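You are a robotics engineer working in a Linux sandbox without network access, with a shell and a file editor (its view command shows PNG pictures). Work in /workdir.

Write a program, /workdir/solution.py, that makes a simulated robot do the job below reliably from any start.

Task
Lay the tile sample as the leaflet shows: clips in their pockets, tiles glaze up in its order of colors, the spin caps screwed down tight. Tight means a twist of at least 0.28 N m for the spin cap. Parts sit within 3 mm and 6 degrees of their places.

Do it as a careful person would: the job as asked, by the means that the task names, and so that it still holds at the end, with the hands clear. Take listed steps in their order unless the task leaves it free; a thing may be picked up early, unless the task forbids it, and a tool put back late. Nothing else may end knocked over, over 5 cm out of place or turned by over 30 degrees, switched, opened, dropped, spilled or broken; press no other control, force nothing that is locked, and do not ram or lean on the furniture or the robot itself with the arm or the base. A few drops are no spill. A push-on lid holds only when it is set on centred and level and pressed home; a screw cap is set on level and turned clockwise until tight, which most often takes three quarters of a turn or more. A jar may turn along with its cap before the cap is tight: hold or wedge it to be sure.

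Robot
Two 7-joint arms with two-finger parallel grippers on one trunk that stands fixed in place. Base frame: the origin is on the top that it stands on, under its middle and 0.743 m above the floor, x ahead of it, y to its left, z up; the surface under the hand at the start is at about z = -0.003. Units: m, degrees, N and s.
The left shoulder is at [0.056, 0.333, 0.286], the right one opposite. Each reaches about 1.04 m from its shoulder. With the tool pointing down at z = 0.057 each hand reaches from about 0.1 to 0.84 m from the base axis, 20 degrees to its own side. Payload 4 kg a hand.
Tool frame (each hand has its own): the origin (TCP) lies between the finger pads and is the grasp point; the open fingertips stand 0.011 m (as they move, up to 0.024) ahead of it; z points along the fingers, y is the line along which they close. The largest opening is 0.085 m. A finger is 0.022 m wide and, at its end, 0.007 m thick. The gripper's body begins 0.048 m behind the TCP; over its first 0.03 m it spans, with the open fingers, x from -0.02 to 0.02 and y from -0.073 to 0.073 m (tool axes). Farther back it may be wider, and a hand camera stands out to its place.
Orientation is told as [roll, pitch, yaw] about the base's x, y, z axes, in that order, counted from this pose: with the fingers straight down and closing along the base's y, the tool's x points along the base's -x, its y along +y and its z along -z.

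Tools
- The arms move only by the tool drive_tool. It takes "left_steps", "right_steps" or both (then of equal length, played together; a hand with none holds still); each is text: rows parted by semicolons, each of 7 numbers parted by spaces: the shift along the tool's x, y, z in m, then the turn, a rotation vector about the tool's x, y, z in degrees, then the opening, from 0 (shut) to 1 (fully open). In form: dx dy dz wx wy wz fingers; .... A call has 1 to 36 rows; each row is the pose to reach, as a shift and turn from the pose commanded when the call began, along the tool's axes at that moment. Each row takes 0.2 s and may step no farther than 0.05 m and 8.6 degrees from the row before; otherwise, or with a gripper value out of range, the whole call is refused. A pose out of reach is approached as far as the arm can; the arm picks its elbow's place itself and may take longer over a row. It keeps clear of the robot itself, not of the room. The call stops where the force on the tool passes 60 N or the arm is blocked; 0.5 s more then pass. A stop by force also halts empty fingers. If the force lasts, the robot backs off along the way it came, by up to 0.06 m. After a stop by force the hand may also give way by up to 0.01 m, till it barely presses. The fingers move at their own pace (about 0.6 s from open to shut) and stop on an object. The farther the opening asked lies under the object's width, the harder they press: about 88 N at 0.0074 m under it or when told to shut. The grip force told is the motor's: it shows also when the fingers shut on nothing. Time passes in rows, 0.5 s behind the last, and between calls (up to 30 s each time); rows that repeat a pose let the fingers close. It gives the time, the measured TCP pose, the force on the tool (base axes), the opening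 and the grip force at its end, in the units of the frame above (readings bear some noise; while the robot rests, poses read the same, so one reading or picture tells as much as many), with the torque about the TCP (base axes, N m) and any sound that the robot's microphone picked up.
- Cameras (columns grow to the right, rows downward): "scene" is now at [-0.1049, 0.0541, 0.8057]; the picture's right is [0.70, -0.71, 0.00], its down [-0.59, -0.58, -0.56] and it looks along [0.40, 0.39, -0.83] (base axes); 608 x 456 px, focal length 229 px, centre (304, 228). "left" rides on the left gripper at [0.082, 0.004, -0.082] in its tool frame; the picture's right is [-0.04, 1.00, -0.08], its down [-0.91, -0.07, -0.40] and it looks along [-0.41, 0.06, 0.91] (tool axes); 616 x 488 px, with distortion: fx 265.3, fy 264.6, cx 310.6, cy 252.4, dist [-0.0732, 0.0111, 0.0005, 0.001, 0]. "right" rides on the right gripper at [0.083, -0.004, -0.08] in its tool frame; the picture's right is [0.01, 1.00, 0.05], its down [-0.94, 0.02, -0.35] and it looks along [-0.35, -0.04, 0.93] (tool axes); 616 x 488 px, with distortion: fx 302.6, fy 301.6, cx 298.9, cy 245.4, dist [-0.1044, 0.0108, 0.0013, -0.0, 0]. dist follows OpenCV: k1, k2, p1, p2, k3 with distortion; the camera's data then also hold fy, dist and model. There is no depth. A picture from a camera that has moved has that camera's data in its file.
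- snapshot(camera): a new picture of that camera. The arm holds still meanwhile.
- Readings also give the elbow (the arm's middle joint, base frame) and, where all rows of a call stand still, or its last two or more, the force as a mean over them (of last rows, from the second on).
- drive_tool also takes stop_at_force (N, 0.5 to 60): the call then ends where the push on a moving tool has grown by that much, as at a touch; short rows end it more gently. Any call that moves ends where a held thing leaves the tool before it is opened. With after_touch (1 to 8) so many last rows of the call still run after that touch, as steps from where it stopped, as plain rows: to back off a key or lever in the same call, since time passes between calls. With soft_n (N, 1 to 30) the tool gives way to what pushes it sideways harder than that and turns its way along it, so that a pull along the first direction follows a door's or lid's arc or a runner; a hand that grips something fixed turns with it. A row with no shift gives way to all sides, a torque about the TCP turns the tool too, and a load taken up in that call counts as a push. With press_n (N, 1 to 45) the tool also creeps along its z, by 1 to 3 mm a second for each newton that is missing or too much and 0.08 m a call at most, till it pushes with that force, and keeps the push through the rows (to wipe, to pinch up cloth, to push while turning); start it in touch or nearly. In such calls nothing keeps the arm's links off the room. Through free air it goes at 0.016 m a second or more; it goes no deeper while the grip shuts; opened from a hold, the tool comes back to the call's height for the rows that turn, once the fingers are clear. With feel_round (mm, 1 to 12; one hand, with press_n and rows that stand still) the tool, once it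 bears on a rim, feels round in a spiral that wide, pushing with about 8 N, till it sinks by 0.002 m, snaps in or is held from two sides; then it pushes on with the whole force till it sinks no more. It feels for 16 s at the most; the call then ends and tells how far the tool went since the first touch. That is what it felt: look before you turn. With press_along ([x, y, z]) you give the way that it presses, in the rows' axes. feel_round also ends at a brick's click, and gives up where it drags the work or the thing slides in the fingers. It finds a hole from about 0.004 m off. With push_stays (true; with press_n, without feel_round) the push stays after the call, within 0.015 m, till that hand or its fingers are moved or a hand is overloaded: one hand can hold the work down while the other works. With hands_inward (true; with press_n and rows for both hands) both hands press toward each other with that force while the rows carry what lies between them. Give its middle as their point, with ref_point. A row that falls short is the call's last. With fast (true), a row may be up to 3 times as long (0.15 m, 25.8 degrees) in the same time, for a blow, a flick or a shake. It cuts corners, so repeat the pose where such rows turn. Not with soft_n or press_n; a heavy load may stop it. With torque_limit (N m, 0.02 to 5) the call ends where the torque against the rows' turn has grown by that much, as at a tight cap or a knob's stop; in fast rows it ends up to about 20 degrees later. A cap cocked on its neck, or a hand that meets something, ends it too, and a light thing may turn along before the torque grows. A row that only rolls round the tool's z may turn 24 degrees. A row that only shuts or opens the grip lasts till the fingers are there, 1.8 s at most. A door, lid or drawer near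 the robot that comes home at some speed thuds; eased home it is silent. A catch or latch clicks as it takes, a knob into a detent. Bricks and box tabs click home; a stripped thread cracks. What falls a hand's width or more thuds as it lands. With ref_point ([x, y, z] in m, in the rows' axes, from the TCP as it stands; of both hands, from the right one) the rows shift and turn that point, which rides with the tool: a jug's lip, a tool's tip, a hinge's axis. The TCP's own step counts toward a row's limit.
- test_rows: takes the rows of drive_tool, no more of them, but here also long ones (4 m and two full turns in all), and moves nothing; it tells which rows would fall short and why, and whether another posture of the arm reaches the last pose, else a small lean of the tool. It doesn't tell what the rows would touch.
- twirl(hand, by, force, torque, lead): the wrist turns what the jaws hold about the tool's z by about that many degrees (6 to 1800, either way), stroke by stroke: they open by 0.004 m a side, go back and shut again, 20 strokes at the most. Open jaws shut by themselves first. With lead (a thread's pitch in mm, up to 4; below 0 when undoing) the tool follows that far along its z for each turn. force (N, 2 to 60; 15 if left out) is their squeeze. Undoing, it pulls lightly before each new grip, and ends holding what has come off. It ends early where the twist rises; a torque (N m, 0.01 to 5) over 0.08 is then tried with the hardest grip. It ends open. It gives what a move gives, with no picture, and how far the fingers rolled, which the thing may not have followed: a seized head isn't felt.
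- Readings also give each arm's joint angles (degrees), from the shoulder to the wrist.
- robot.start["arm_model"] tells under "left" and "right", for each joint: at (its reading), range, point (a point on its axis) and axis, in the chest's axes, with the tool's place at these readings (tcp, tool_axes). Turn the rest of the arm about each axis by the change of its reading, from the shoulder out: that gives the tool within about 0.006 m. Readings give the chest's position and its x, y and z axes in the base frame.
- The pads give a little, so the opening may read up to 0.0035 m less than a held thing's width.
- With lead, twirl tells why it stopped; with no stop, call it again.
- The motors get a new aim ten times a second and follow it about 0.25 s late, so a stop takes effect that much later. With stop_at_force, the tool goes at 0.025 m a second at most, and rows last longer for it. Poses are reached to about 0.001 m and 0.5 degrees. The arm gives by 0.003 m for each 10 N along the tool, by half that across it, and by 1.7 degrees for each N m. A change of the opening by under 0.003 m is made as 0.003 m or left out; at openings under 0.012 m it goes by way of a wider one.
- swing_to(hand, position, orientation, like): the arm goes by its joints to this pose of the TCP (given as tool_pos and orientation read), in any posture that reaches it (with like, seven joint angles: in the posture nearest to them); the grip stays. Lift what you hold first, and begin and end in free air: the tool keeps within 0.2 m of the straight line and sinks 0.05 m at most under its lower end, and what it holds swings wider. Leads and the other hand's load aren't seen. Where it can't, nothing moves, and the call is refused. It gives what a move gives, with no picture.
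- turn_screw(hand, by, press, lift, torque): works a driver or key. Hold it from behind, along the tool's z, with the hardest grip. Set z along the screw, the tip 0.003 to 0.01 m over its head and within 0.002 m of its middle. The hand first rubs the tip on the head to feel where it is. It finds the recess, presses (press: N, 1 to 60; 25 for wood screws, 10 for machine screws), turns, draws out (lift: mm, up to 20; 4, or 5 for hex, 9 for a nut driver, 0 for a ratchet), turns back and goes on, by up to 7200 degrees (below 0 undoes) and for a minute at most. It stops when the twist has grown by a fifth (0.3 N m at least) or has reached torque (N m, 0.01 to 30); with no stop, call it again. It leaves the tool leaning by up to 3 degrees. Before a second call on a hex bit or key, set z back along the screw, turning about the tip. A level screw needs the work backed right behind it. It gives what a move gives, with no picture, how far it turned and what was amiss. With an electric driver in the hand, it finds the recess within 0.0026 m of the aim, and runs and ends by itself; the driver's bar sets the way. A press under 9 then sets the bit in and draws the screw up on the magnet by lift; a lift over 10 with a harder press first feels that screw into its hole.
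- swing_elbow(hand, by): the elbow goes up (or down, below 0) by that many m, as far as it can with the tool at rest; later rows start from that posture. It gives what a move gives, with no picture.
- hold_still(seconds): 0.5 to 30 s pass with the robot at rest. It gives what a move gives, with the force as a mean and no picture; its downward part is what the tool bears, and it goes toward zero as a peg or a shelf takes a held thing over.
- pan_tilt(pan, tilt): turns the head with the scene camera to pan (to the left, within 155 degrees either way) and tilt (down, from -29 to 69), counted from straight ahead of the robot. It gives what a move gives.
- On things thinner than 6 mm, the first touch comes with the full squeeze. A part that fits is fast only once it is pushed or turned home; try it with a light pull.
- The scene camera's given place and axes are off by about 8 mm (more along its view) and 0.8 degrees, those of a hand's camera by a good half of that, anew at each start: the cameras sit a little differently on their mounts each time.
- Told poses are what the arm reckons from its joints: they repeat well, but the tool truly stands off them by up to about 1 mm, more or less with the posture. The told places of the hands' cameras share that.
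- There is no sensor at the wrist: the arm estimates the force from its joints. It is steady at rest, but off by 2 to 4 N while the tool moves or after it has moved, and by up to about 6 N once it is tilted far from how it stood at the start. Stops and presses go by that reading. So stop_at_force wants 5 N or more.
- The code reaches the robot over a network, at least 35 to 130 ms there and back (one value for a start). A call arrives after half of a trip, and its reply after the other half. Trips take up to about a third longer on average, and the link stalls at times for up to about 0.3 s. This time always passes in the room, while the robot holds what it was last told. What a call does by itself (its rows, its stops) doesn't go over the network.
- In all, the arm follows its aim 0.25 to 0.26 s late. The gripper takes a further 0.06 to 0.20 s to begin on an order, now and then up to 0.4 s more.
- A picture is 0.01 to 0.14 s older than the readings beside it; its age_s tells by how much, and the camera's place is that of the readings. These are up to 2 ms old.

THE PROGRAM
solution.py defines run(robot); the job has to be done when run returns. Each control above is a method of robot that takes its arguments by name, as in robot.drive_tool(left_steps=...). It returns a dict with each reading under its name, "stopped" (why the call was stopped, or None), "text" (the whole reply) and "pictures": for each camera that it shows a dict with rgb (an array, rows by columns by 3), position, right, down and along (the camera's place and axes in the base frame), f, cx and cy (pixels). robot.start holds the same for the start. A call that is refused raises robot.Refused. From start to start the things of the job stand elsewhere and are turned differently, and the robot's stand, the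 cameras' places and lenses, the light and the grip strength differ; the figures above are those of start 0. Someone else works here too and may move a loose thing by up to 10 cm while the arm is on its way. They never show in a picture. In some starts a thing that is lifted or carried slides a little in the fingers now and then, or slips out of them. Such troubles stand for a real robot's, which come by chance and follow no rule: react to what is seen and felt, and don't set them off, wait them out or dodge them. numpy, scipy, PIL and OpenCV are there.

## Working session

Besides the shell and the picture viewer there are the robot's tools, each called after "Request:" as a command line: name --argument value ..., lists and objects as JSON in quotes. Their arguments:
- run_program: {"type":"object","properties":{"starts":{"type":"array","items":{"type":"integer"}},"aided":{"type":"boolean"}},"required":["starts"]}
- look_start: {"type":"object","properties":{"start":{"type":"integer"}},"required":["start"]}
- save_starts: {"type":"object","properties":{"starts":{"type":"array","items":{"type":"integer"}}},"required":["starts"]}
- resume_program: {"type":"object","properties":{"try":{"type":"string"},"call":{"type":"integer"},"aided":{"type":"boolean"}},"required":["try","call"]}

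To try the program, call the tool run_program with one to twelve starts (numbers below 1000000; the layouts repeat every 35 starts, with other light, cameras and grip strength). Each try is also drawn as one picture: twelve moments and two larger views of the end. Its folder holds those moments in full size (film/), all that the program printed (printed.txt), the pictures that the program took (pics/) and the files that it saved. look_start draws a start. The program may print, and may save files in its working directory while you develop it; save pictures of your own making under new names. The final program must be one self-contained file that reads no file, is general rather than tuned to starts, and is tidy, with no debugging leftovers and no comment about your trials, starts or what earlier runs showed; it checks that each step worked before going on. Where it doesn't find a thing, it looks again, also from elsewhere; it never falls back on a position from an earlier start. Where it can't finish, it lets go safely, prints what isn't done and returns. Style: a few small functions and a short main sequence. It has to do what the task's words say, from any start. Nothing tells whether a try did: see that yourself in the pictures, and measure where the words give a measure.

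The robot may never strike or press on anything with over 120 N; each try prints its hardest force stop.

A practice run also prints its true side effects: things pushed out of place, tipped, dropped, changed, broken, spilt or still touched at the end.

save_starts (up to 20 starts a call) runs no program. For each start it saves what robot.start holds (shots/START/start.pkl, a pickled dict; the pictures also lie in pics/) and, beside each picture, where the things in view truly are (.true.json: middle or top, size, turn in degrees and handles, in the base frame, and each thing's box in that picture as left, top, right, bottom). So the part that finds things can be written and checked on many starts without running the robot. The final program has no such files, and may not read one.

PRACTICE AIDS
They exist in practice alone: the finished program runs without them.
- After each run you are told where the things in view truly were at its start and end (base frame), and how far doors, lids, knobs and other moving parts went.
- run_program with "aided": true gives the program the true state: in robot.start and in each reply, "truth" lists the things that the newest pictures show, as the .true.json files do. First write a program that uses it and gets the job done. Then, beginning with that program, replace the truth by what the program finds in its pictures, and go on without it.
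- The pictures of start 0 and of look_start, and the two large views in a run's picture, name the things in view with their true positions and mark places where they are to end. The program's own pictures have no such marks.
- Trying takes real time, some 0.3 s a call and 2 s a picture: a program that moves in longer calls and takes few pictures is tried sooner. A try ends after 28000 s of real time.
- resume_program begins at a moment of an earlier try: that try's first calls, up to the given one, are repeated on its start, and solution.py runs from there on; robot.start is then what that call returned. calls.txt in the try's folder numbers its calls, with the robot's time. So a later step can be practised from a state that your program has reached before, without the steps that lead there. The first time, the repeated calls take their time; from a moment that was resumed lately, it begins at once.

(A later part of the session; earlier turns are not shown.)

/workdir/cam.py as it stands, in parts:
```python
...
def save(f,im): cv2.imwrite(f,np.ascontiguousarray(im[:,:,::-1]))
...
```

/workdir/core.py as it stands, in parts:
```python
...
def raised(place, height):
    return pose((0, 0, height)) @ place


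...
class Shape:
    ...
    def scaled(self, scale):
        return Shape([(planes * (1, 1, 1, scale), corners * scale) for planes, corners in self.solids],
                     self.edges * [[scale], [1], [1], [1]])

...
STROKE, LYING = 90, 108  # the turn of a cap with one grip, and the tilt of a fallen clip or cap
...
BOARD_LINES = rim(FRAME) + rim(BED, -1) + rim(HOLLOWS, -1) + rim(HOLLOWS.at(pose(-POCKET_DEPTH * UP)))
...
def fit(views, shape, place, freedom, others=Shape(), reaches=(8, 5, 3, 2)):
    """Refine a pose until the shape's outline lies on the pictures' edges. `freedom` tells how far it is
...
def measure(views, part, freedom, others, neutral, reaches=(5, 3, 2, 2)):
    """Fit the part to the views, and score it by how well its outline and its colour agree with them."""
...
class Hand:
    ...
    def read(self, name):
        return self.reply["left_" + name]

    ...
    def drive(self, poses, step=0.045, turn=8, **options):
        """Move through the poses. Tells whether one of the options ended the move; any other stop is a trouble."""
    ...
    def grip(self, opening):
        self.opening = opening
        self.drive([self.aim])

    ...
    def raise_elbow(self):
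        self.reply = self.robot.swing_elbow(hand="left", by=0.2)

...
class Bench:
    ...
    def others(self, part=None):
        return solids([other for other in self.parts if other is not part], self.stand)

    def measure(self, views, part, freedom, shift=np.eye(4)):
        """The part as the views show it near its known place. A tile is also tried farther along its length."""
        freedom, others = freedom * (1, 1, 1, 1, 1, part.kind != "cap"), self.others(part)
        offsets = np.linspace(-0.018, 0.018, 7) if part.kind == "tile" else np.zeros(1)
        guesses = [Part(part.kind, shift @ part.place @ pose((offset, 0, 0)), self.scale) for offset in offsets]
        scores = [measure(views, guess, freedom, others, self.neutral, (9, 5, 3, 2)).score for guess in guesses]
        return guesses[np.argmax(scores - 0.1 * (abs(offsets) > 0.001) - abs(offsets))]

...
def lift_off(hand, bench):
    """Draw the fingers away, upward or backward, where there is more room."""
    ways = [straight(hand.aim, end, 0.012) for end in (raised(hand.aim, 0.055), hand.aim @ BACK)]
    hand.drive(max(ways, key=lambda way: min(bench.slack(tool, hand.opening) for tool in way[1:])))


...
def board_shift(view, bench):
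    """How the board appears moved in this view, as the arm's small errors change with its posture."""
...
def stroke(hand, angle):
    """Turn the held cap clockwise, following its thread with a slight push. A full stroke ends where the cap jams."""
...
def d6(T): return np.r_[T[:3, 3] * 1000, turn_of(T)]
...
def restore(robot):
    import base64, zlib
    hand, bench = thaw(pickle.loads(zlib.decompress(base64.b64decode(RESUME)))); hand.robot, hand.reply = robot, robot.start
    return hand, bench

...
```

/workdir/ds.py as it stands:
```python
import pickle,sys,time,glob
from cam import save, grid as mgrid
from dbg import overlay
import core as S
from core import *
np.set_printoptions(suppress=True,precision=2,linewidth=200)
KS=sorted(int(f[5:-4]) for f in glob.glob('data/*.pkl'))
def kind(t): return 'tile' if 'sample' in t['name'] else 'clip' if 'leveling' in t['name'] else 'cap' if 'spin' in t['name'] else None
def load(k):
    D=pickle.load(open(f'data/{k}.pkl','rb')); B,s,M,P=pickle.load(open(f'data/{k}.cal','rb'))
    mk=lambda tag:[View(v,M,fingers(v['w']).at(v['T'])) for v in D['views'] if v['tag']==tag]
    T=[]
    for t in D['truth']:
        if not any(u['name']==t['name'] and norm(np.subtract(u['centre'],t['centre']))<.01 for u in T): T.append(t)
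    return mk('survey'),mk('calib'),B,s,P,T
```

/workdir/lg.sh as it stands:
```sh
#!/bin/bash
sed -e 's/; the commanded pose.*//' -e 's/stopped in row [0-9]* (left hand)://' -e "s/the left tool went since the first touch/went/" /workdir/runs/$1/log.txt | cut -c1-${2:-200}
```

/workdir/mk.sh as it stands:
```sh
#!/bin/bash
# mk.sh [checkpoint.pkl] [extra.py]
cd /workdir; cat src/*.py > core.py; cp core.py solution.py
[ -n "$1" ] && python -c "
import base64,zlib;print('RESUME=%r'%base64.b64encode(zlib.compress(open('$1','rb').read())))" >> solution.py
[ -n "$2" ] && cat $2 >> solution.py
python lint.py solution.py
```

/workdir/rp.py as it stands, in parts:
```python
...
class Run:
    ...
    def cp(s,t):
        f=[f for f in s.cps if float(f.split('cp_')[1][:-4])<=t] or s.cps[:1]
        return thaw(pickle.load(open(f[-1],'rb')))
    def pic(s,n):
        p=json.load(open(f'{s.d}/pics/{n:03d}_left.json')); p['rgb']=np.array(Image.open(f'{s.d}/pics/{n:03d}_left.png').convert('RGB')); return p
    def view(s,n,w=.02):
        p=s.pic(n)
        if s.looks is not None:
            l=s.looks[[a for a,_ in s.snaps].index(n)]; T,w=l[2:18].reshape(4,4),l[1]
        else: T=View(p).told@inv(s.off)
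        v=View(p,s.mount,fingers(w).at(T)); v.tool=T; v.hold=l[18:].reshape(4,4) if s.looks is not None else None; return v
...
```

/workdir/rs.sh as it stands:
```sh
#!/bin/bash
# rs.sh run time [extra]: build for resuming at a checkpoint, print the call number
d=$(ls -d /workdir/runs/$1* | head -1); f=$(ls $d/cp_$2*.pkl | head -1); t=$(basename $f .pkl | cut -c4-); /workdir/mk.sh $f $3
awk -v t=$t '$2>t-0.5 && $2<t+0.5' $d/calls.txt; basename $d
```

```bash
cd /workdir; ./lg.sh 045_start103 150 | sed -e 's/ real.*//' | sed -n '/PLAN fetch clip/,/TROUBLE/p' | grep -v -E "  seen|gripped|  held [01]" | awk '/turn 90/{n++; if(n%4!=1)next} {print}' | head -90
```

```text
PLAN fetch clip final 0.0 0.2 w 0.0025 pitch 0 [-36.7 313.7 40.1 -24.1 0.0 0.0] [13.4 332.2 60.8 78.7 -0.0 0.0] 245.4
  press {} [4.4 5.0 2.4 0.1 -0.1 0.1] [1.1, -1.1, 8.5]
  press {} [-0.0 0.1 -0.6 -0.2 -0.0 -0.3] [0.3, -0.2, 6.5]
  AFTER clip 0.84 [-0.5 -0.2 -0.7 0.2 -0.4 -0.5]
PLAN fetch clip final 0.2 0.6 w 0.0025 pitch 10 [-15.1 287.0 41.7 34.2 -5.6 8.3] [-12.7 280.6 62.4 -75.2 9.7 2.6] 303.4
  press {} [3.7 3.9 2.2 -0.1 -0.0 -0.0] [-1.1, -2.8, 12.2]
  press {} [-0.1 -0.3 -0.2 -0.1 -0.0 0.1] [-0.4, 0.6, 6.6]
  AFTER clip 0.84 [0.4 -0.4 -0.8 -0.3 0.5 -0.2]
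PLAN fetch clip final 3.7 4.3 w 0.0127 pitch 15 [-35.0 269.3 42.1 3.4 -0.9 15.0] [14.4 307.3 62.7 -12.3 3.2 14.7] 359.4
  press {} [4.6 3.8 1.8 0.0 0.0 -0.1] [0.1, -1.4, 10.4]
  press {} [-0.3 -0.1 -0.5 0.0 0.0 -0.2] [0.1, -2.7, 7.2]
  AFTER clip 0.82 [0.4 -0.5 -0.3 -0.1 0.1 -0.2]
PLAN fetch green tile final 0.1 0.3 w 0.0507 pitch 5 [46.5 434.5 24.9 51.2 -3.9 3.1] [10.6 356.8 47.9 81.5 -5.0 0.7] 416.1
  square [-0.3 0.4 12.9 0.1 -0.1 -0.1]
  touch [-0.4 0.1 -0.5 0.1 0.0 -0.2] [0.7, -0.9, -1.6]
  AFTER green tile 0.95 [1.8 -0.5 0.7 0.1 0.3 -0.2]
  probe -0.0 [-0.0 -0.0 0.0]
  probe -0.0 [-0.0 -0.0 0.0]
PLAN fetch white tile final 0.1 0.2 w 0.0507 pitch 0 [44.2 314.7 24.1 53.6 0.0 -0.0] [6.8 299.5 47.0 85.3 -0.0 0.0] 497.7
  square [0.2 -0.2 12.7 -0.0 0.2 0.1]
  touch [0.1 -0.1 4.9 -0.7 -0.0 0.1] [1.0, -0.2, -2.1]
  AFTER white tile 1.0 [0.2 -0.8 0.4 0.0 0.1 0.7]
  probe -0.1 [-0.0 -0.0 0.0]
  probe -0.3 [-0.0 -0.0 0.0]
PLAN fetch orange tile final 0.3 1.7 w 0.0507 pitch 10 [78.3 309.5 25.5 21.7 -3.7 9.3] [22.4 260.1 48.6 69.7 -9.4 3.5] 573.8
  square [0.2 -0.2 13.0 0.2 0.1 -0.2]
  touch [-0.1 -0.4 4.0 -0.2 -0.1 -0.2] [-1.9, -1.6, 2.7]
  AFTER orange tile 0.99 [-0.0 -0.3 0.2 -0.0 -0.0 -0.2]
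  probe 0.2 [-0.0 -0.0 0.0]
  probe 0.2 [-0.0 -0.0 5.1]
PLAN fetch blue tile final 2.9 6.6 w 0.0507 pitch 35 [47.5 579.2 26.5 41.9 -23.4 26.1] [48.3 274.0 49.6 43.8 -24.2 25.3] 649.9
  square [-0.1 0.3 12.6 -0.0 0.1 0.2]
  touch [0.5 -0.2 4.5 -0.5 0.1 0.3] [1.1, 0.5, 3.8]
  AFTER blue tile 1.0 [1.7 -0.2 0.5 -0.1 0.5 0.6]
  probe 0.0 [-0.0 -0.0 15.0]
  probe -0.1 [-0.0 -0.0 12.3]
PLAN fetch cap final 0.0 0.1 w 0.0276 pitch 0 [-52.6 367.1 31.6 -34.9 0.0 -0.0] [13.4 332.2 56.6 -41.3 -0.0 0.0] 733.8
  touch {} [-0.4 -0.2 12.9 0.1 -0.1 -0.2] [0.0, -1.5, 2.3]
PLAN reach cap final 0 0.1 w 0.0276 pitch 0 [13.4 332.2 56.6 -41.3 -0.0 0.0] 807.0
  AFTER cap 0.94 [-0.3 -0.1 13.0 0.1 0.3 0.0]
  turn 90 13.0 0.0 | 1 -1 [-0.5, -2.3, 4.0] [-0.1 -0.0 11.9 -0.3 -0.2 -89.9]
  turn 90 9.0 -0.01 | -1 -4 [0.1, -0.4, 5.2] [-0.1 0.3 7.7 -0.5 -0.0 -90.0]
  AFTER cap 0.95 [-0.3 -0.2 7.3 0.1 0.6 -30.0]
  turn 90 5.3 0.01 | 1 22 [0.0, -2.8, 0.3] [-0.3 -0.2 3.9 -0.5 -0.2 -90.0]
  turn 45 2.3 0.08 | 1 -2 -1 -9 -11 -2 -6 1 -11 -4 -9 0 3 [0.4, 0.1, 1.7] [-0.4 0.2 1.2 -0.5 -0.2 -44.7]
  AFTER cap 0.95 [-0.4 -0.5 1.8 0.0 0.5 -30.0]
  turn 45 1.8 0.01 | -1 -3 -3 -8 -9 -16 -11 -21 -14 -15 -3 -8 -21 [-1.8, -2.7, 0.5] [0.4 -0.3 0.2 -0.3 0.1 -44.5]
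  turn 45 1.3 0.01 | 0 12 9 4 -3 5 7 1 -1 6 0 3 12 [1.7, -2.8, 4.8] [-0.1 0.3 0.0 -0.1 0.2 -44.4]
  turn 26 0.8 0.29 | 0 -2 -7 -2 6 13 27 43 [-1.2, -2.3, 3.9] [0.3 0.1 -0.6 -0.2 0.0 -25.2]
  turn 8 0.5 0.49 | 8 15 50 [1.2, -1.1, 4.3] [0.3 0.1 -0.8 -0.1 0.0 -32.5]
  turn 11 0.5 0.64 | 1 39 35 53 [-0.5, -0.8, 1.6] [0.1 -0.1 -1.0 -0.1 0.0 -43.7]
  AFTER cap 0.93 [-0.3 -0.0 0.6 -0.0 0.6 -30.0]
PLAN fetch cap final 0.1 0.3 w 0.0276 pitch 5 [-19.4 318.9 32.4 -69.2 4.7 1.8] [-4.9 293.3 57.4 -38.0 3.1 3.9] 990.2
  touch {} [0.1 0.1 13.6 -0.2 -0.2 0.2] [1.0, -0.1, 3.4]
PLAN reach cap final 0 0.1 w 0.0276 pitch 5 [-4.9 293.3 57.4 -38.0 3.1 3.9] 1049.8
  AFTER cap 0.84 [-0.2 0.2 13.1 0.4 0.3 -0.0]
  turn 90 12.1 0.08 | 6 6 [1.0, 2.0, 2.0] [-0.3 0.5 10.6 -0.1 0.2 -90.1]
  turn 90 8.1 -0.01 | 0 -1 [-1.7, -0.7, 3.5] [-0.1 0.2 6.6 -0.2 0.2 -90.3]
  AFTER cap 0.82 [-0.0 0.1 7.2 0.1 0.4 -45.0]
  turn 90 4.2 -0.02 | -2 10 [-0.8, -1.3, 3.1] [-0.1 -0.2 2.3 -0.3 0.2 -90.0]
  turn 45 2.2 0.05 | 1 11 8 -1 5 -3 1 7 4 6 12 9 10 [-2.8, 0.3, 0.4] [0.0 -0.1 1.2 -0.4 0.1 -45.2]
  AFTER cap 0.78 [0.1 -0.2 2.1 -0.1 0.5 -45.0]
  turn 45 2.1 0.02 | 0 -3 4 -9 -9 -7 -7 -17 -22 -14 -5 -7 -24 [1.5, -1.5, 0.4] [-0.2 -0.7 0.5 -0.1 0.3 -45.2]
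  turn 45 1.6 -0.01 | 6 1 -3 -5 -8 -11 10 4 8 2 3 -1 -4 [-2.0, -0.3, 3.0] [0.2 -0.8 -0.0 -0.1 0.4 -45.4]
  turn 45 1.1 0.62 | 2 -3 -2 -3 0 3 18 13 -2 25 26 38 50 [-0.9, -0.1, 4.7] [-0.3 -0.4 -0.9 0.1 0.6 -44.1]
  turn 11 0.6 0.62 | -6 -4 37 64 [-1.6, 0.2, 5.0] [-1.3 -0.1 -1.2 0.3 0.5 -10.4]
  AFTER cap 0.81 [-0.1 -0.5 1.3 0.1 0.4 -45.0]
PLAN fetch cap final 2.1 5.4 w 0.0276 pitch 30 [-64.5 259.7 33.9 -1.0 0.5 30.0] [5.7 373.0 58.9 -18.6 9.6 28.4] 1234.0
  touch {} [-0.6 0.9 12.8 0.1 0.2 0.0] [-0.8, -2.4, 1.6]
PLAN reach cap final 0 0.6 w 0.0276 pitch 15 [6.8 289.9 58.6 -34.7 8.5 12.3] 1313.6
  AFTER cap 0.73 [-0.2 0.1 12.6 0.2 0.1 -0.0]
  turn 90 10.6 0.05 | 5 3 [-0.7, -3.3, 4.2] [0.2 -0.1 9.6 0.0 0.1 -90.0]
  AFTER cap 0.72 [0.1 0.5 6.3 0.2 0.4 -30.0]
  turn 90 6.3 0.04 | -4 -26 [-0.9, 2.0, 1.4] [0.1 0.1 4.8 0.3 0.2 -90.2]
  turn 45 2.3 0.06 | -1 -6 -2 -2 0 6 9 -2 15 2 -2 3 -4 [-1.9, -2.2, 4.2] [0.3 0.6 1.5 0.4 -0.2 -44.7]
  turn 45 1.8 0.13 | 1 -5 5 13 11 8 6 -2 -12 -2 18 8 12 [1.7, -1.6, 3.2] [0.6 0.7 0.9 0.1 -0.4 -44.8]
  AFTER cap 0.52 [-0.3 1.4 4.0 -1.6 0.1 -30.0]
  AFTER cap 0.59 [-0.8 1.8 3.6 -1.7 -0.3 -30.0]
  turn 90 3.6 0.01 | 3 13 [0.0, -1.8, 2.0] [-0.2 1.2 1.6 0.9 0.1 -89.9]
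  turn 45 2.6 0.02 | -1 -5 -10 -3 7 6 -1 -7 -5 10 9 14 5 [-2.8, -1.1, 2.6] [-0.5 2.4 1.3 0.5 0.1 -45.1]
  turn 45 2.1 0.03 | -2 -19 -25 -18 -21 -35 -31 -22 -35 -38 -36 -42 -18 [-4.5, -0.7, 2.3] [-0.3 2.3 1.1 0.6 -0.1 -44.7]
  turn 45 1.6 -0.09 | 0 -2 -4 -9 7 13 -1 -6 -13 -5 0 3 -10 [-2.5, -0.3, 3.1] [-0.4 1.3 -0.2 0.1 -0.1 -44.7]
  turn 45 1.1 -0.03 | 1 -3 -1 -6 -18 -6 -15 -12 -8 -10 -6 -18 -16 [-2.1, -1.3, 2.6] [0.0 1.6 -0.6 0.2 -0.2 -44.7]
  turn 45 0.6 -0.01 | 2 -4 -8 1 17 7 17 -13 3 -2 1 -3 14 [-0.4, -2.6, 3.5] [-0.3 2.4 -1.5 0.2 -0.3 -44.5]
  turn 45 0.1 0.02 | 1 14 6 8 7 0 -8 -6 -11 -8 -3 -7 -6 [-1.2, -1.8, 6.0] [-0.7 2.4 -2.0 0.2 -0.3 -44.6]
  turn 45 0.0 0.02 | -7 0 -7 -16 -10 -9 1 -7 -5 -14 -13 -7 1 [-0.8, 0.1, 7.0] [-0.9 3.3 -2.3 0.4 -0.1 -44.4]
  turn 45 0.0 0.03 | -2 2 7 8 -1 7 12 11 11 8 24 11 26 [-1.6, -0.5, 5.8] [-1.0 3.2 -2.4 0.4 -0.2 -44.8]
  turn 45 0.0 0.02 | 6 8 2 4 6 -4 -11 -7 -16 -19 -22 -24 -16 [-1.8, -1.7, 6.4] [-1.4 3.2 -2.4 0.5 -0.2 -44.4]
  turn 45 0.0 0.07 | -5 -4 -1 7 2 -14 -12 -15 -20 -18 -7 1 -12 [-1.0, 0.3, 7.2] [-0.7 3.6 -2.6 0.5 -0.1 -44.7]
  turn 45 0.0 0.2 | -1 -1 14 9 15 24 18 11 13 12 15 4 13 [-2.5, -1.4, 10.9] [-1.4 2.8 -2.1 0.5 0.1 -44.1]
```

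```bash
cd /workdir && cat > t56.py <<'E'
from rp import *
r=Run('045_start103')
S=[(n,t) for n,t in r.snaps if 1310<t<1900]; print(S)
im=Image.new('RGB',(616*3,488*2))
for k,(n,t) in enumerate(S[:6]):
    im.paste(Image.fromarray(r.pic(n)['rgb']),(616*(k%3),488*(k//3)))
im.save('o.png')
E
python t56.py
```

```text
[(986, 1318.9), (1016, 1376.9), (1068, 1448.2), (1072, 1452.4), (1332, 1712.8)]
```

View /workdir/o.png

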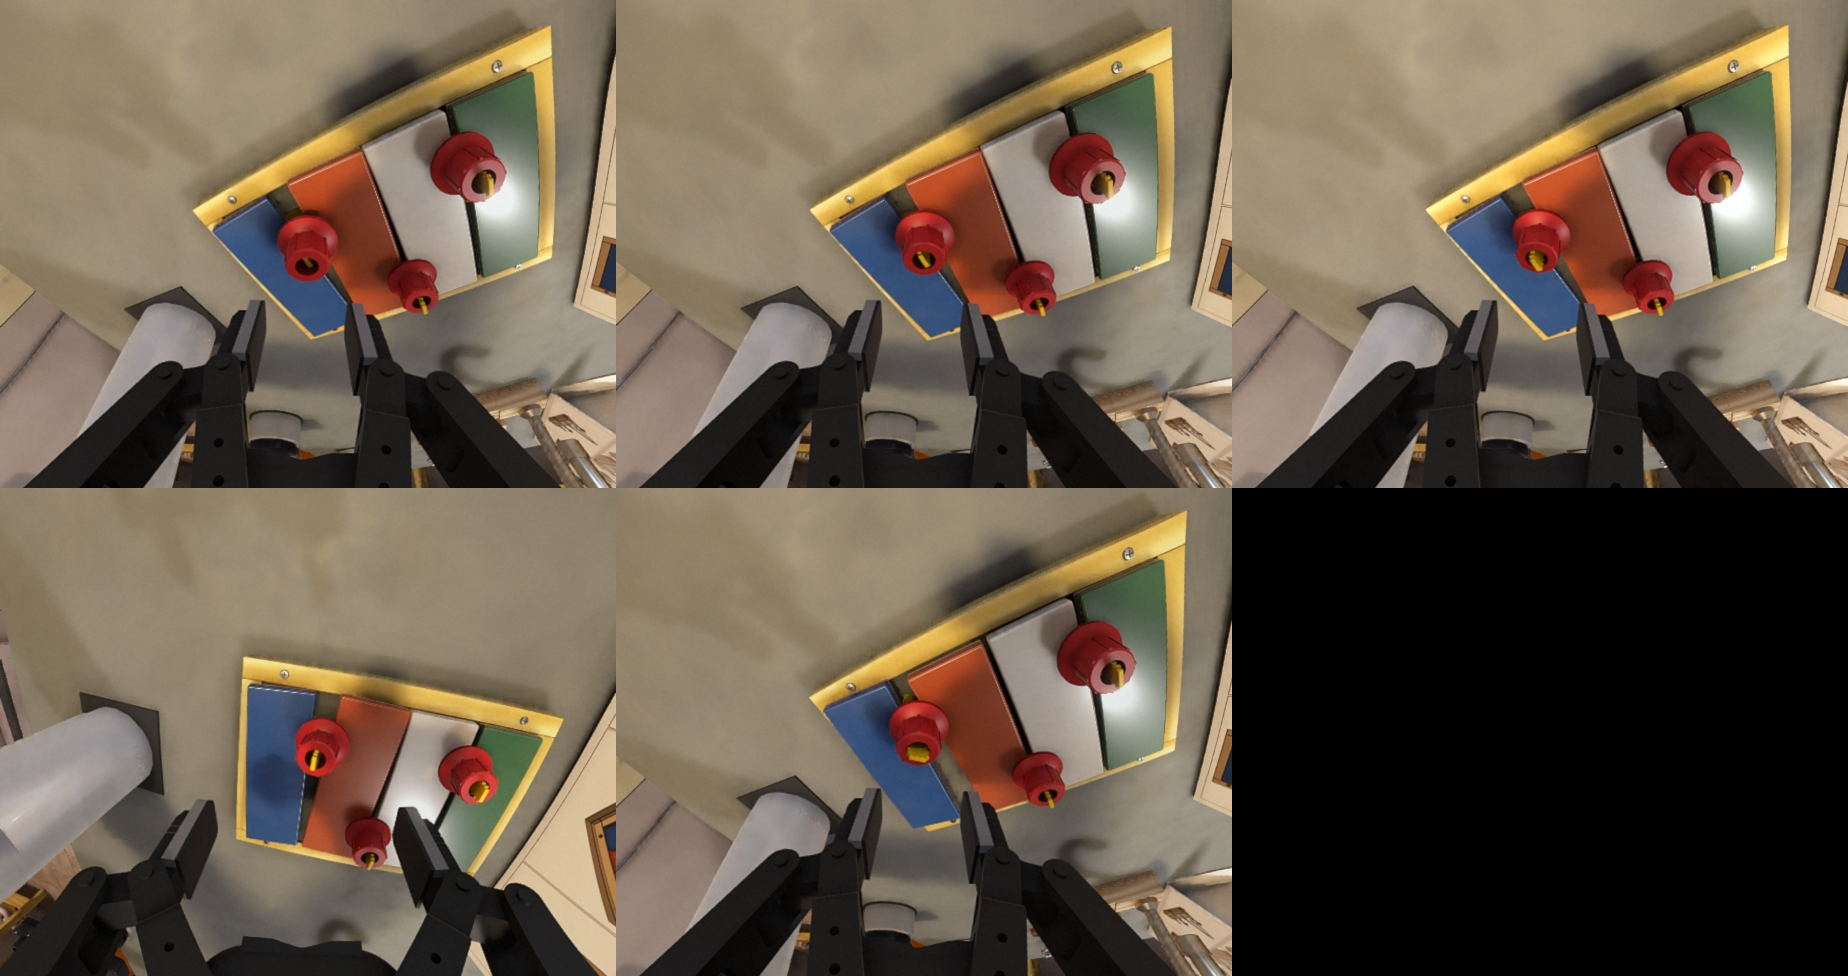

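```bash
cd /workdir && cat > t56.py <<'E'
from rp import *
r=Run('045_start103')
S=[(n,t) for n,t in r.snaps if 960<t<1320]; print(S)
h,b=r.cp(990)
for n,t in S:
    v=r.view(n); sh=board_shift(v,b) if fit([v],BOARD_LINES.scaled(b.scale),b.board,np.array([.001]*3+[.2]*3),b.others())[1]>.6 else None
    if sh is None: continue
    print(n,t,*[ (s.name[:2],round(m.score,2),d6(inv(sh@s.place)@m.place)[[0,1,5]].round(1).tolist()) for s in b.seats[3:7] for m in [b.measure([v],s.part,np.array((0.002, 0.002, 0.0005, 0.5, 0.5, 3)),sh)]])
E
python t56.py | sed 's/np.float64//g'
```

```text
[(771, 989.1), (778, 1005.6), (784, 1011.6), (792, 1020.9), (797, 1030.1), (815, 1055.6), (845, 1114.9), (886, 1177.9), (943, 1233.0), (950, 1268.5), (955, 1273.7), (963, 1282.2), (969, 1294.8), (986, 1318.9)]
771 989.1 ('gr', (0.84), [2.6, -0.5, -0.5]) ('wh', (1.0), [0.3, -0.5, 0.7]) ('or', (1.0), [-0.2, 0.2, -0.5]) ('bl', (0.89), [2.1, 0.1, 0.2])
778 1005.6 ('gr', (0.86), [-0.0, -0.7, 0.2]) ('wh', (1.0), [-0.6, -0.5, 0.7]) ('or', (0.85), [8.5, -4.1, -0.5]) ('bl', (0.94), [-6.2, -0.3, 0.3])
784 1011.6 ('gr', (0.03), [1.8, -0.8, 0.3]) ('wh', (1.0), [-0.4, -0.4, 0.7]) ('or', (0.2), [-0.0, 0.5, -0.4]) ('bl', (0.96), [-7.0, -0.1, 0.3])
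792 1020.9 ('gr', (0.7), [-21.4, 0.9, -0.1]) ('wh', (0.9), [3.9, -0.2, 0.7]) ('or', (0.73), [-21.6, -0.6, 0.3]) ('bl', (1.0), [0.6, -0.1, 0.5])
797 1030.1 ('gr', (0.99), [0.7, -0.3, -0.1]) ('wh', (1.0), [0.1, -0.5, 0.7]) ('or', (0.77), [0.3, 0.5, -0.3]) ('bl', (0.94), [0.6, -0.0, 0.9])
815 1055.6 ('gr', (1.0), [0.7, -0.3, -0.0]) ('wh', (0.94), [-0.0, -0.6, 0.8]) ('or', (0.96), [0.3, 0.4, -0.3]) ('bl', (0.99), [0.5, -0.1, 0.8])
845 1114.9 ('gr', (1.0), [0.7, -0.3, -0.0]) ('wh', (0.95), [-0.0, -0.6, 0.8]) ('or', (0.96), [0.3, 0.3, -0.3]) ('bl', (0.98), [0.5, -0.1, 0.8])
886 1177.9 ('gr', (0.99), [0.7, -0.4, -0.0]) ('wh', (0.95), [0.0, -0.6, 0.7]) ('or', (0.97), [0.3, 0.4, -0.3]) ('bl', (0.99), [0.5, -0.1, 0.8])
943 1233.0 ('gr', (1.0), [0.8, -0.3, 0.0]) ('wh', (0.96), [-0.0, -0.4, 0.7]) ('or', (0.96), [0.6, -0.0, -1.2]) ('bl', (0.96), [0.5, -0.1, 0.8])
950 1268.5 ('gr', (-0.38), [6.9, -0.5, 0.9]) ('wh', (0.98), [0.9, -0.2, 0.3]) ('or', (0.77), [-0.2, -0.8, -1.4]) ('bl', (0.92), [0.0, -0.6, 1.3])
955 1273.7 ('gr', (-0.8), [1.8, -0.5, -0.2]) ('wh', (1.0), [0.8, -0.2, 1.1]) ('or', (0.82), [-0.4, -0.3, -1.2]) ('bl', (0.96), [-0.5, -0.4, 1.5])
963 1282.2 ('gr', (-0.55), [1.0, -0.5, 0.5]) ('wh', (1.0), [0.6, -0.3, 0.2]) ('or', (0.77), [-0.5, -0.9, -1.6]) ('bl', (0.92), [-0.1, -0.7, 1.3])
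969 1294.8 ('gr', (0.84), [0.5, -1.2, -0.0]) ('wh', (0.9), [-0.4, -0.2, 0.3]) ('or', (0.71), [0.5, -0.2, -1.1]) ('bl', (0.4), [20.8, 0.3, 0.4])
986 1318.9 ('gr', (0.97), [0.0, -0.9, -0.6]) ('wh', (0.88), [0.3, 0.2, -0.4]) ('or', (0.5), [0.3, -3.8, 0.5]) ('bl', (0.74), [-1.2, 8.5, 2.4])
```

```bash
cd /workdir && awk '$2>1293 && $2<1320' runs/045_start103/calls.txt | tr '\n' ';'; echo; awk '$2>1029 && $2<1056' runs/045_start103/calls.txt | tr '\n' ';'; ls runs/045_start103/film; ls runs/045_start103/pics | grep -E "^9[678]" | tr '\n' ' '; ls runs/045_start103 | grep cp_1[23]
```

```text
910 1293.6 s drive_tool;911 1294.7 s hold_still;912 1294.8 s snapshot;913 1295.9 s drive_tool;914 1296.7 s drive_tool;915 1297.5 s drive_tool;916 1298.3 s drive_tool;917 1299.1 s drive_tool;918 1299.9 s drive_tool;919 1303.6 s drive_tool;920 1304.8 s drive_tool;921 1308.2 s drive_tool;922 1309.2 s drive_tool;923 1311.1 s drive_tool;924 1313.6 s swing_elbow;925 1313.7 s test_rows;926 1313.9 s test_rows;927 1317.7 s drive_tool;928 1318.8 s hold_still;929 1318.9 s snapshot;930 1319.0 s test_rows;931 1319.8 s drive_tool;
744 1030.0 s hold_still;745 1030.1 s snapshot;746 1031.2 s drive_tool;747 1032.0 s drive_tool;748 1032.8 s drive_tool;749 1033.7 s drive_tool;750 1034.5 s drive_tool;751 1035.3 s drive_tool;752 1038.8 s drive_tool;753 1040.0 s drive_tool;754 1043.2 s drive_tool;755 1044.3 s drive_tool;756 1045.9 s drive_tool;757 1049.8 s swing_elbow;758 1049.8 s test_rows;759 1050.0 s test_rows;760 1054.4 s drive_tool;761 1055.5 s hold_still;762 1055.6 s snapshot;763 1055.8 s test_rows;00_0s.png
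01_58s.png
02_146s.png
03_259s.png
04_397s.png
05_758s.png
06_935s.png
07_1279s.png
08_1576s.png
09_1937s.png
10_2645s.png
11_2899s.png
963_left.json 963_left.png 969_left.json 969_left.png 986_left.json 986_left.png cp_1232.90.pkl
cp_1311.10.pkl
```

```bash
cd /workdir && cat > x_st.py <<'E'
def run(robot):
    hand, bench = restore(robot); hand.aim = hand.tool; hand.opening = 0.0176
    def show(tag):
        print(tag, d6(inv(bench.seats[-1].place) @ hand.tool @ hand.hold), hand.read('force'), hand.read('ft_torque'), hand.read('joint angles'), hand.reply['stopped'])
        robot.snapshot(camera='left')
    show('start')
    stroke(hand, STROKE); print(hand.reply['text'][:300]); show('stroke')
    hand.load = None
    hand.grip(max(hand.read("width") + 0.005, 0.013)); show('open')
    lift_off(hand, bench); show('lift')
    hand.raise_elbow(); show('elbow')
E
./rs.sh 045_start103 1311 x_st.py
```

```text
923 1311.1 s drive_tool
045_start103
```

Request:
resume_program --try "045_start103" --call 920

```text
start 103: the program ran to its end; ended at 1313 s after 9 calls; force stops 0; side effects: none; picture: runs/046_start103/film.png
truly, at the start (base frame, m): green sample tile middle [0.362, 0.617, 0.004], turned -82.0 degrees; white sample tile middle [0.285, 0.549, 0.004], turned 98.0 degrees; orange sample tile middle [0.134, 0.569, 0.004], turned -80.0 degrees; blue sample tile middle [0.449, 0.584, 0.004], turned 89.0 degrees; leveling clip middle [0.209, 0.219, 0.022], turned -121.0 degrees; leveling clip middle [0.311, 0.143, 0.022], turned 120.0 degrees; leveling clip middle [0.284, 0.237, 0.022], turned 19.0 degrees; spin cap middle [0.36, 0.252, 0.012], turned -22.0 degrees; spin cap middle [0.105, 0.242, 0.012], turned 44.0 degrees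; spin cap middle [0.283, 0.039, 0.012], turned -45.0 degrees; gooseneck spout middle [0.454, -0.032, 0.106], turned -178.0 degrees; soap pump middle [0.353, -0.069, 0.043], turned -158.0 degrees; blue valve cartridge middle [0.291, -0.092, 0.037], turned -88.0 degrees; red valve cartridge middle [0.231, -0.094, 0.037], turned -88.0 degrees; tile leaflet middle [0.595, 0.367, 0.131], turned -88.0 degrees; bonnet nut middle [0.186, -0.195, 0.006], turned -135.0 degrees
truly, at the end (base frame, m): green sample tile middle [0.411, 0.368, 0.019], turned -88.0 degrees; white sample tile middle [0.356, 0.366, 0.02], turned 91.0 degrees; orange sample tile middle [0.302, 0.366, 0.021], turned -91.0 degrees; blue sample tile middle [0.241, 0.361, 0.02], turned 94.0 degrees; leveling clip middle [0.274, 0.403, 0.034], turned -89.0 degrees; leveling clip middle [0.383, 0.407, 0.036], turned -92.0 degrees; leveling clip middle [0.33, 0.325, 0.036], turned -91.0 degrees; spin cap middle [0.33, 0.325, 0.039], turned -35.0 degrees; spin cap middle [0.274, 0.403, 0.049], turned 97.0 degrees; spin cap middle [0.383, 0.407, 0.039], turned -48.0 degrees; tile leaflet middle [0.595, 0.367, 0.131], turned -88.0 degrees; spout ring middle [0.266, -0.633, 0.008], turned -88.0 degrees; trim bell middle [0.356, -0.63, 0.015], turned -88.0 degrees
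start [-0.8  0.3 13.   0.   0.3 60. ] [-0.8, -2.4, 1.6] [-0.18, 0.08, 0.21] [-38.6, 33.8, 5.8, 126.9, -25.9, 48.6, -10.6] stopped in row 3 (left hand): the force on the tool changed by as much as was asked; the commanded pose now lies on the row's line, as far along as the tool got
clock: 1308.3
left_tool_pos: [0.2784, 0.4029, 0.0696]
left_orientation: [0.2, -30.5, 167.2]
left_force: [-4.0, -1.8, 2.8]
left_ft_torque: [0.44, 0.11, -0.24]
left_width: 0.0271
left_finger_force: 30.3
left_joint angles: [-9.3, 36.5, -4.3, 120.2, 14.2, 53.7, 6.4]
left_elbow: [0.3061, 0.3759, 0.6241]

stroke [  1.2   2.2  11.6   0.6   0.2 -29.8] [-4.0, -1.8, 2.8] [0.44, 0.11, -0.24] [-9.3, 36.5, -4.3, 120.2, 14.2, 53.7, 6.4] None
open [  1.    2.4  11.6   0.6   0.2 -29.8] [-0.3, -3.1, 1.9] [0.39, -0.22, -0.31] [-9.4, 36.5, -4.3, 120.1, 14.1, 53.7, 6.5] None
lift [ -9.2 -33.2  72.3  -0.1   0.2 -30.3] [-1.0, -2.7, -0.3] [0.27, -0.35, -0.16] [-8.6, 30.8, -5.8, 111.8, 11.6, 67.0, 8.7] None
elbow [ -8.9 -33.   72.    0.    0.2 -30.2] [-1.0, -2.5, -0.4] [0.25, -0.34, -0.16] [-8.6, 30.8, -5.8, 111.8, 11.6, 67.0, 8.7] None
```

```bash
cd /workdir && python - <<'E'
import glob,os
from PIL import Image
f=sorted(glob.glob('runs/046_start103/pics/*_left.png'),key=lambda s:int(os.path.basename(s).split('_')[0])); print(f)
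im=Image.new('RGB',(616*2,488))
for k,x in enumerate([f[-5],f[-4]]): im.paste(Image.open(x),(616*k,0))
im.save('o.png')
E
```

```text
['runs/046_start103/pics/979_left.png', 'runs/046_start103/pics/981_left.png', 'runs/046_start103/pics/983_left.png', 'runs/046_start103/pics/985_left.png', 'runs/046_start103/pics/987_left.png']
```

View /workdir/o.png

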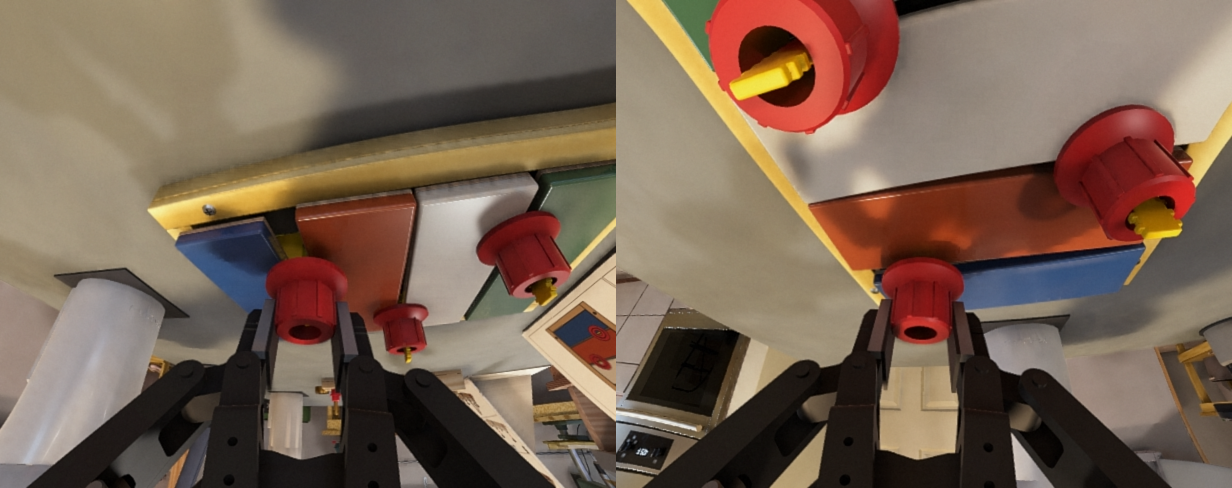

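```bash
cd /workdir && cat > x_st.py <<'E'
def run(robot):
    hand, bench = restore(robot); hand.aim = hand.tool; hand.opening = 0.0176
    def show(tag):
        r = robot.snapshot(camera='left')
        T = [t for t in r['truth'] if any(k in str(t.get('name')) for k in ('blue s', 'orange', 'clip', 'cap'))]
        T = [t for t in T if t['middle'][0] < 0.31]
        print(tag, d6(inv(bench.seats[-1].place) @ hand.tool @ hand.hold), hand.read('force'), *[(t['name'][:3], np.round(np.array(t['middle'])*1e3,1).tolist(), t.get('turn', t.get('turn_deg'))) for t in T])
        return T
    print(show('start')[0])
    for k in range(13):
        s = hand.drive([raised(hand.aim, -0.003)], 0.002, stop_at_force=6); show(k)
        if s: break
E
./rs.sh 045_start103 1311 x_st.py
```

```text
923 1311.1 s drive_tool
045_start103
```

Request:
resume_program --try "045_start103" --call 918 --aided true

```text
start 103: the program crashed; ended at 1300 s after 1 calls; force stops 0; side effects: sb cap1 is still touched; picture: runs/047_start103/film.png
truly, at the start (base frame, m): green sample tile middle [0.362, 0.617, 0.004], turned -82.0 degrees; white sample tile middle [0.285, 0.549, 0.004], turned 98.0 degrees; orange sample tile middle [0.134, 0.569, 0.004], turned -80.0 degrees; blue sample tile middle [0.449, 0.584, 0.004], turned 89.0 degrees; leveling clip middle [0.209, 0.219, 0.022], turned -121.0 degrees; leveling clip middle [0.311, 0.143, 0.022], turned 120.0 degrees; leveling clip middle [0.284, 0.237, 0.022], turned 19.0 degrees; spin cap middle [0.36, 0.252, 0.012], turned -22.0 degrees; spin cap middle [0.105, 0.242, 0.012], turned 44.0 degrees; spin cap middle [0.283, 0.039, 0.012], turned -45.0 degrees; gooseneck spout middle [0.454, -0.032, 0.106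], turned -178.0 degrees; soap pump middle [0.353, -0.069, 0.043], turned -158.0 degrees; blue valve cartridge middle [0.291, -0.092, 0.037], turned -88.0 degrees; red valve cartridge middle [0.231, -0.094, 0.037], turned -88.0 degrees; tile leaflet middle [0.595, 0.367, 0.131], turned -88.0 degrees; bonnet nut middle [0.186, -0.195, 0.006], turned -135.0 degrees
truly, at the end (base frame, m): green sample tile middle [0.411, 0.368, 0.018], turned -88.0 degrees; white sample tile middle [0.357, 0.365, 0.018], turned 93.0 degrees; orange sample tile middle [0.303, 0.364, 0.018], turned -89.0 degrees; blue sample tile middle [0.248, 0.362, 0.018], turned 93.0 degrees; leveling clip middle [0.274, 0.403, 0.034], turned -88.0 degrees; leveling clip middle [0.383, 0.407, 0.034], turned -91.0 degrees; leveling clip middle [0.332, 0.324, 0.034], turned -89.0 degrees; spin cap middle [0.332, 0.324, 0.037], turned -34.0 degrees; spin cap middle [0.274, 0.404, 0.076], turned -174.0 degrees; spin cap middle [0.383, 0.407, 0.037], turned -48.0 degrees; tile leaflet middle [0.595, 0.367, 0.131], turned -88.0 degrees; spout ring middle [0.266, -0.633, 0.008], turned -88.0 degrees; trim bell middle [0.356, -0.63, 0.015], turned -88.0 degrees
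Traceback (most recent call last):
  File "solution.py", line 1654, in run
    print(show('start')[0])
          ~~~~^^^^^^^^^
  File "solution.py", line 1651, in show
    T = [t for t in T if t['middle'][0] < 0.31]
                         ~^^^^^^^^^^
KeyError: 'middle'
```

```bash
cd /workdir && python -c "
import json,glob
j=json.load(open(glob.glob('shots/0/pics/*scene.true.json')[0])); print(str(j)[:500])"
```

```text
{'time_s': 0.0, 'things': [{'name': 'green sample tile', 'centre': [0.208, 0.692, 0.002], 'size': [0.162, 0.054, 0.011], 'yaw': -88.0, 'tilt': 0, 'foot_top_z': [-0.003, 0.008]}, {'name': 'white sample tile', 'centre': [-0.005, 0.583, 0.002], 'size': [0.162, 0.054, 0.011], 'yaw': -177.0, 'tilt': 0, 'foot_top_z': [-0.003, 0.008], 'box': [207, 233, 248, 269]}, {'name': 'orange sample tile', 'centre': [0.372, 0.689, 0.002], 'size': [0.162, 0.054, 0.011], 'yaw': -95.0, 'tilt': 0, 'foot_top_z': [-0.00
```

```bash
cd /workdir && cat > x_st.py <<'E'
def run(robot):
    hand, bench = restore(robot); hand.aim = hand.tool; hand.opening = 0.0176
    def show(tag):
        r = robot.snapshot(camera='left'); T = r['truth']; T = T['things'] if isinstance(T, dict) else T
        T = [t for t in T if any(k in str(t.get('name')) for k in ('blue s', 'orange', 'clip', 'cap')) and t['centre'][0] < 0.31]
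        print(tag, d6(inv(bench.seats[-1].place) @ hand.tool @ hand.hold)[:3], hand.read('force'), *['%s %s %s/%s' % (t['name'][:2], np.int32(np.round(np.array(t['centre'])*1e3)), t.get('yaw'), t.get('tilt')) for t in T])
    show('start')
    for k in range(13):
        s = hand.drive([raised(hand.aim, -0.003)], 0.002, stop_at_force=6); show(k)
        if s: break
E
./rs.sh 045_start103 1311 x_st.py
```

```text
923 1311.1 s drive_tool
045_start103
```

Request:
resume_program --try "045_start103" --call 918 --aided true

```text
start 103: the program ran to its end; ended at 1311 s after 21 calls; force stops 0; side effects: sb cap1 is still touched; picture: runs/048_start103/film.png
truly, at the start (base frame, m): green sample tile middle [0.362, 0.617, 0.004], turned -82.0 degrees; white sample tile middle [0.285, 0.549, 0.004], turned 98.0 degrees; orange sample tile middle [0.134, 0.569, 0.004], turned -80.0 degrees; blue sample tile middle [0.449, 0.584, 0.004], turned 89.0 degrees; leveling clip middle [0.209, 0.219, 0.022], turned -121.0 degrees; leveling clip middle [0.311, 0.143, 0.022], turned 120.0 degrees; leveling clip middle [0.284, 0.237, 0.022], turned 19.0 degrees; spin cap middle [0.36, 0.252, 0.012], turned -22.0 degrees; spin cap middle [0.105, 0.242, 0.012], turned 44.0 degrees; spin cap middle [0.283, 0.039, 0.012], turned -45.0 degrees; gooseneck spout middle [0.454, -0.032, 0.106], turned -178.0 degrees; soap pump middle [0.353, -0.069, 0.043], turned -158.0 degrees; blue valve cartridge middle [0.291, -0.092, 0.037], turned -88.0 degrees; red valve cartridge middle [0.231, -0.094, 0.037], turned -88.0 degrees; tile leaflet middle [0.595, 0.367, 0.131], turned -88.0 degrees; bonnet nut middle [0.186, -0.195, 0.006], turned -135.0 degrees
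truly, at the end (base frame, m): green sample tile middle [0.411, 0.368, 0.018], turned -88.0 degrees; white sample tile middle [0.357, 0.365, 0.018], turned 93.0 degrees; orange sample tile middle [0.302, 0.364, 0.018], turned -89.0 degrees; blue sample tile middle [0.248, 0.362, 0.018], turned 93.0 degrees; leveling clip middle [0.274, 0.404, 0.034], turned -88.0 degrees; leveling clip middle [0.383, 0.407, 0.034], turned -91.0 degrees; leveling clip middle [0.331, 0.324, 0.034], turned -90.0 degrees; spin cap middle [0.331, 0.324, 0.037], turned -34.0 degrees; spin cap middle [0.274, 0.404, 0.05], turned -174.0 degrees; spin cap middle [0.382, 0.407, 0.037], turned -48.0 degrees; tile leaflet middle [0.595, 0.367, 0.131], turned -88.0 degrees; spout ring middle [0.266, -0.633, 0.008], turned -88.0 degrees; trim bell middle [0.356, -0.63, 0.015], turned -88.0 degrees
start [ 0.6  0.4 39. ] [-1.6, -2.5, 1.0] or [303 364  18] -89.0/0 bl [248 362  18] 93.0/0 le [274 403  34] -88.0/0 sp [274 404  76] -174.0/0
0 [ 0.2 -0.3 36. ] [-1.1, -0.4, 1.9] or [303 364  18] -89.0/0 bl [248 362  18] 93.0/0 le [274 403  34] -88.0/0 sp [275 404  73] -174.0/0
1 [ 0.2  0.2 32.7] [-0.6, -2.2, 0.2] or [303 364  18] -89.0/0 bl [248 362  18] 93.0/0 le [274 403  34] -88.0/0 sp [274 404  69] -174.0/0
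2 [ 0.1 -0.1 30. ] [0.4, -1.7, 0.0] or [303 364  18] -89.0/0 bl [248 362  18] 93.0/0 le [274 403  34] -88.0/0 sp [275 404  66] -174.0/0
3 [ 0.1 -0.4 27.3] [1.5, -0.5, 0.5] or [303 364  18] -89.0/0 bl [248 362  18] 93.0/0 le [274 403  34] -88.0/0 sp [275 404  64] -174.0/0
4 [ 0.3 -0.3 24. ] [1.5, -0.9, 0.4] or [303 364  18] -89.0/0 bl [248 362  18] 93.0/0 le [274 404  34] -88.0/0 sp [275 404  60] -174.0/0
5 [ 0.3 -0.3 21.2] [0.1, -1.0, 2.0] or [303 364  18] -89.0/0 bl [248 362  18] 93.0/0 le [274 404  34] -88.0/0 sp [275 404  58] -174.0/0
6 [-0.1 -0.1 17.4] [1.6, -2.2, 1.2] or [303 364  18] -89.0/0 bl [248 362  18] 93.0/0 le [274 404  34] -88.0/0 sp [274 404  54] -174.0/0
7 [ 0.2 -0.  14.8] [-0.4, -1.2, 2.5] or [302 364  18] -89.0/0 bl [248 362  18] 93.0/0 le [274 404  34] -88.0/0 sp [274 404  51] -174.0/0
8 [ 0.3 -0.  13. ] [-1.3, -2.1, 5.4] or [302 364  18] -89.0/0 bl [248 362  18] 93.0/0 le [274 404  34] -88.0/0 sp [274 404  50] -174.0/0
9 [ 0.4 -0.  13. ] [-1.2, -1.7, 4.2] or [302 364  18] -89.0/0 bl [248 362  18] 93.0/0 le [274 404  34] -88.0/0 sp [274 404  50] -174.0/0
```

```bash
cd /workdir && sed -i 's/for k in range(13):/for k in range(2):/; s/raised(hand.aim, -0.003)/raised(hand.aim, -0.008)/' x_st.py && ./rs.sh 045_start103 1311 x_st.py
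```

```text
923 1311.1 s drive_tool
045_start103
```

Request:
resume_program --try "045_start103" --call 919 --aided true

```text
start 103: the program ran to its end; ended at 1305 s after 3 calls; force stops 0; side effects: sb cap1 is still touched; picture: runs/049_start103/film.png
truly, at the start (base frame, m): green sample tile middle [0.362, 0.617, 0.004], turned -82.0 degrees; white sample tile middle [0.285, 0.549, 0.004], turned 98.0 degrees; orange sample tile middle [0.134, 0.569, 0.004], turned -80.0 degrees; blue sample tile middle [0.449, 0.584, 0.004], turned 89.0 degrees; leveling clip middle [0.209, 0.219, 0.022], turned -121.0 degrees; leveling clip middle [0.311, 0.143, 0.022], turned 120.0 degrees; leveling clip middle [0.284, 0.237, 0.022], turned 19.0 degrees; spin cap middle [0.36, 0.252, 0.012], turned -22.0 degrees; spin cap middle [0.105, 0.242, 0.012], turned 44.0 degrees; spin cap middle [0.283, 0.039, 0.012], turned -45.0 degrees; gooseneck spout middle [0.454, -0.032, 0.106], turned -178.0 degrees; soap pump middle [0.353, -0.069, 0.043], turned -158.0 degrees; blue valve cartridge middle [0.291, -0.092, 0.037], turned -88.0 degrees; red valve cartridge middle [0.231, -0.094, 0.037], turned -88.0 degrees; tile leaflet middle [0.595, 0.367, 0.131], turned -88.0 degrees; bonnet nut middle [0.186, -0.195, 0.006], turned -135.0 degrees
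truly, at the end (base frame, m): green sample tile middle [0.41, 0.368, 0.019], turned -89.0 degrees; white sample tile middle [0.355, 0.366, 0.02], turned 91.0 degrees; orange sample tile middle [0.301, 0.366, 0.021], turned -91.0 degrees; blue sample tile middle [0.241, 0.36, 0.022], turned 94.0 degrees; leveling clip middle [0.275, 0.407, 0.036], turned -87.0 degrees; leveling clip middle [0.382, 0.407, 0.036], turned -92.0 degrees; leveling clip middle [0.329, 0.325, 0.036], turned -91.0 degrees; spin cap middle [0.329, 0.325, 0.039], turned -35.0 degrees; spin cap middle [0.275, 0.409, 0.052], turned -173.0 degrees; spin cap middle [0.382, 0.407, 0.039], turned -48.0 degrees; tile leaflet middle [0.595, 0.367, 0.131], turned -88.0 degrees; spout ring middle [0.266, -0.633, 0.008], turned -88.0 degrees; trim bell middle [0.356, -0.63, 0.015], turned -88.0 degrees
start [-0.9  0.8 13. ] [-0.1, -2.5, 0.0] or [301 366  21] -91.0/1 bl [240 360  22] 94.0/1 le [274 406  36] -86.0/8 sp [275 409  52] -172.0/8
0 [-0.8  0.4 13. ] [0.0, -1.7, 0.1] or [301 366  21] -91.0/1 bl [241 360  22] 94.0/1 le [275 407  36] -87.0/8 sp [275 409  52] -173.0/8
```

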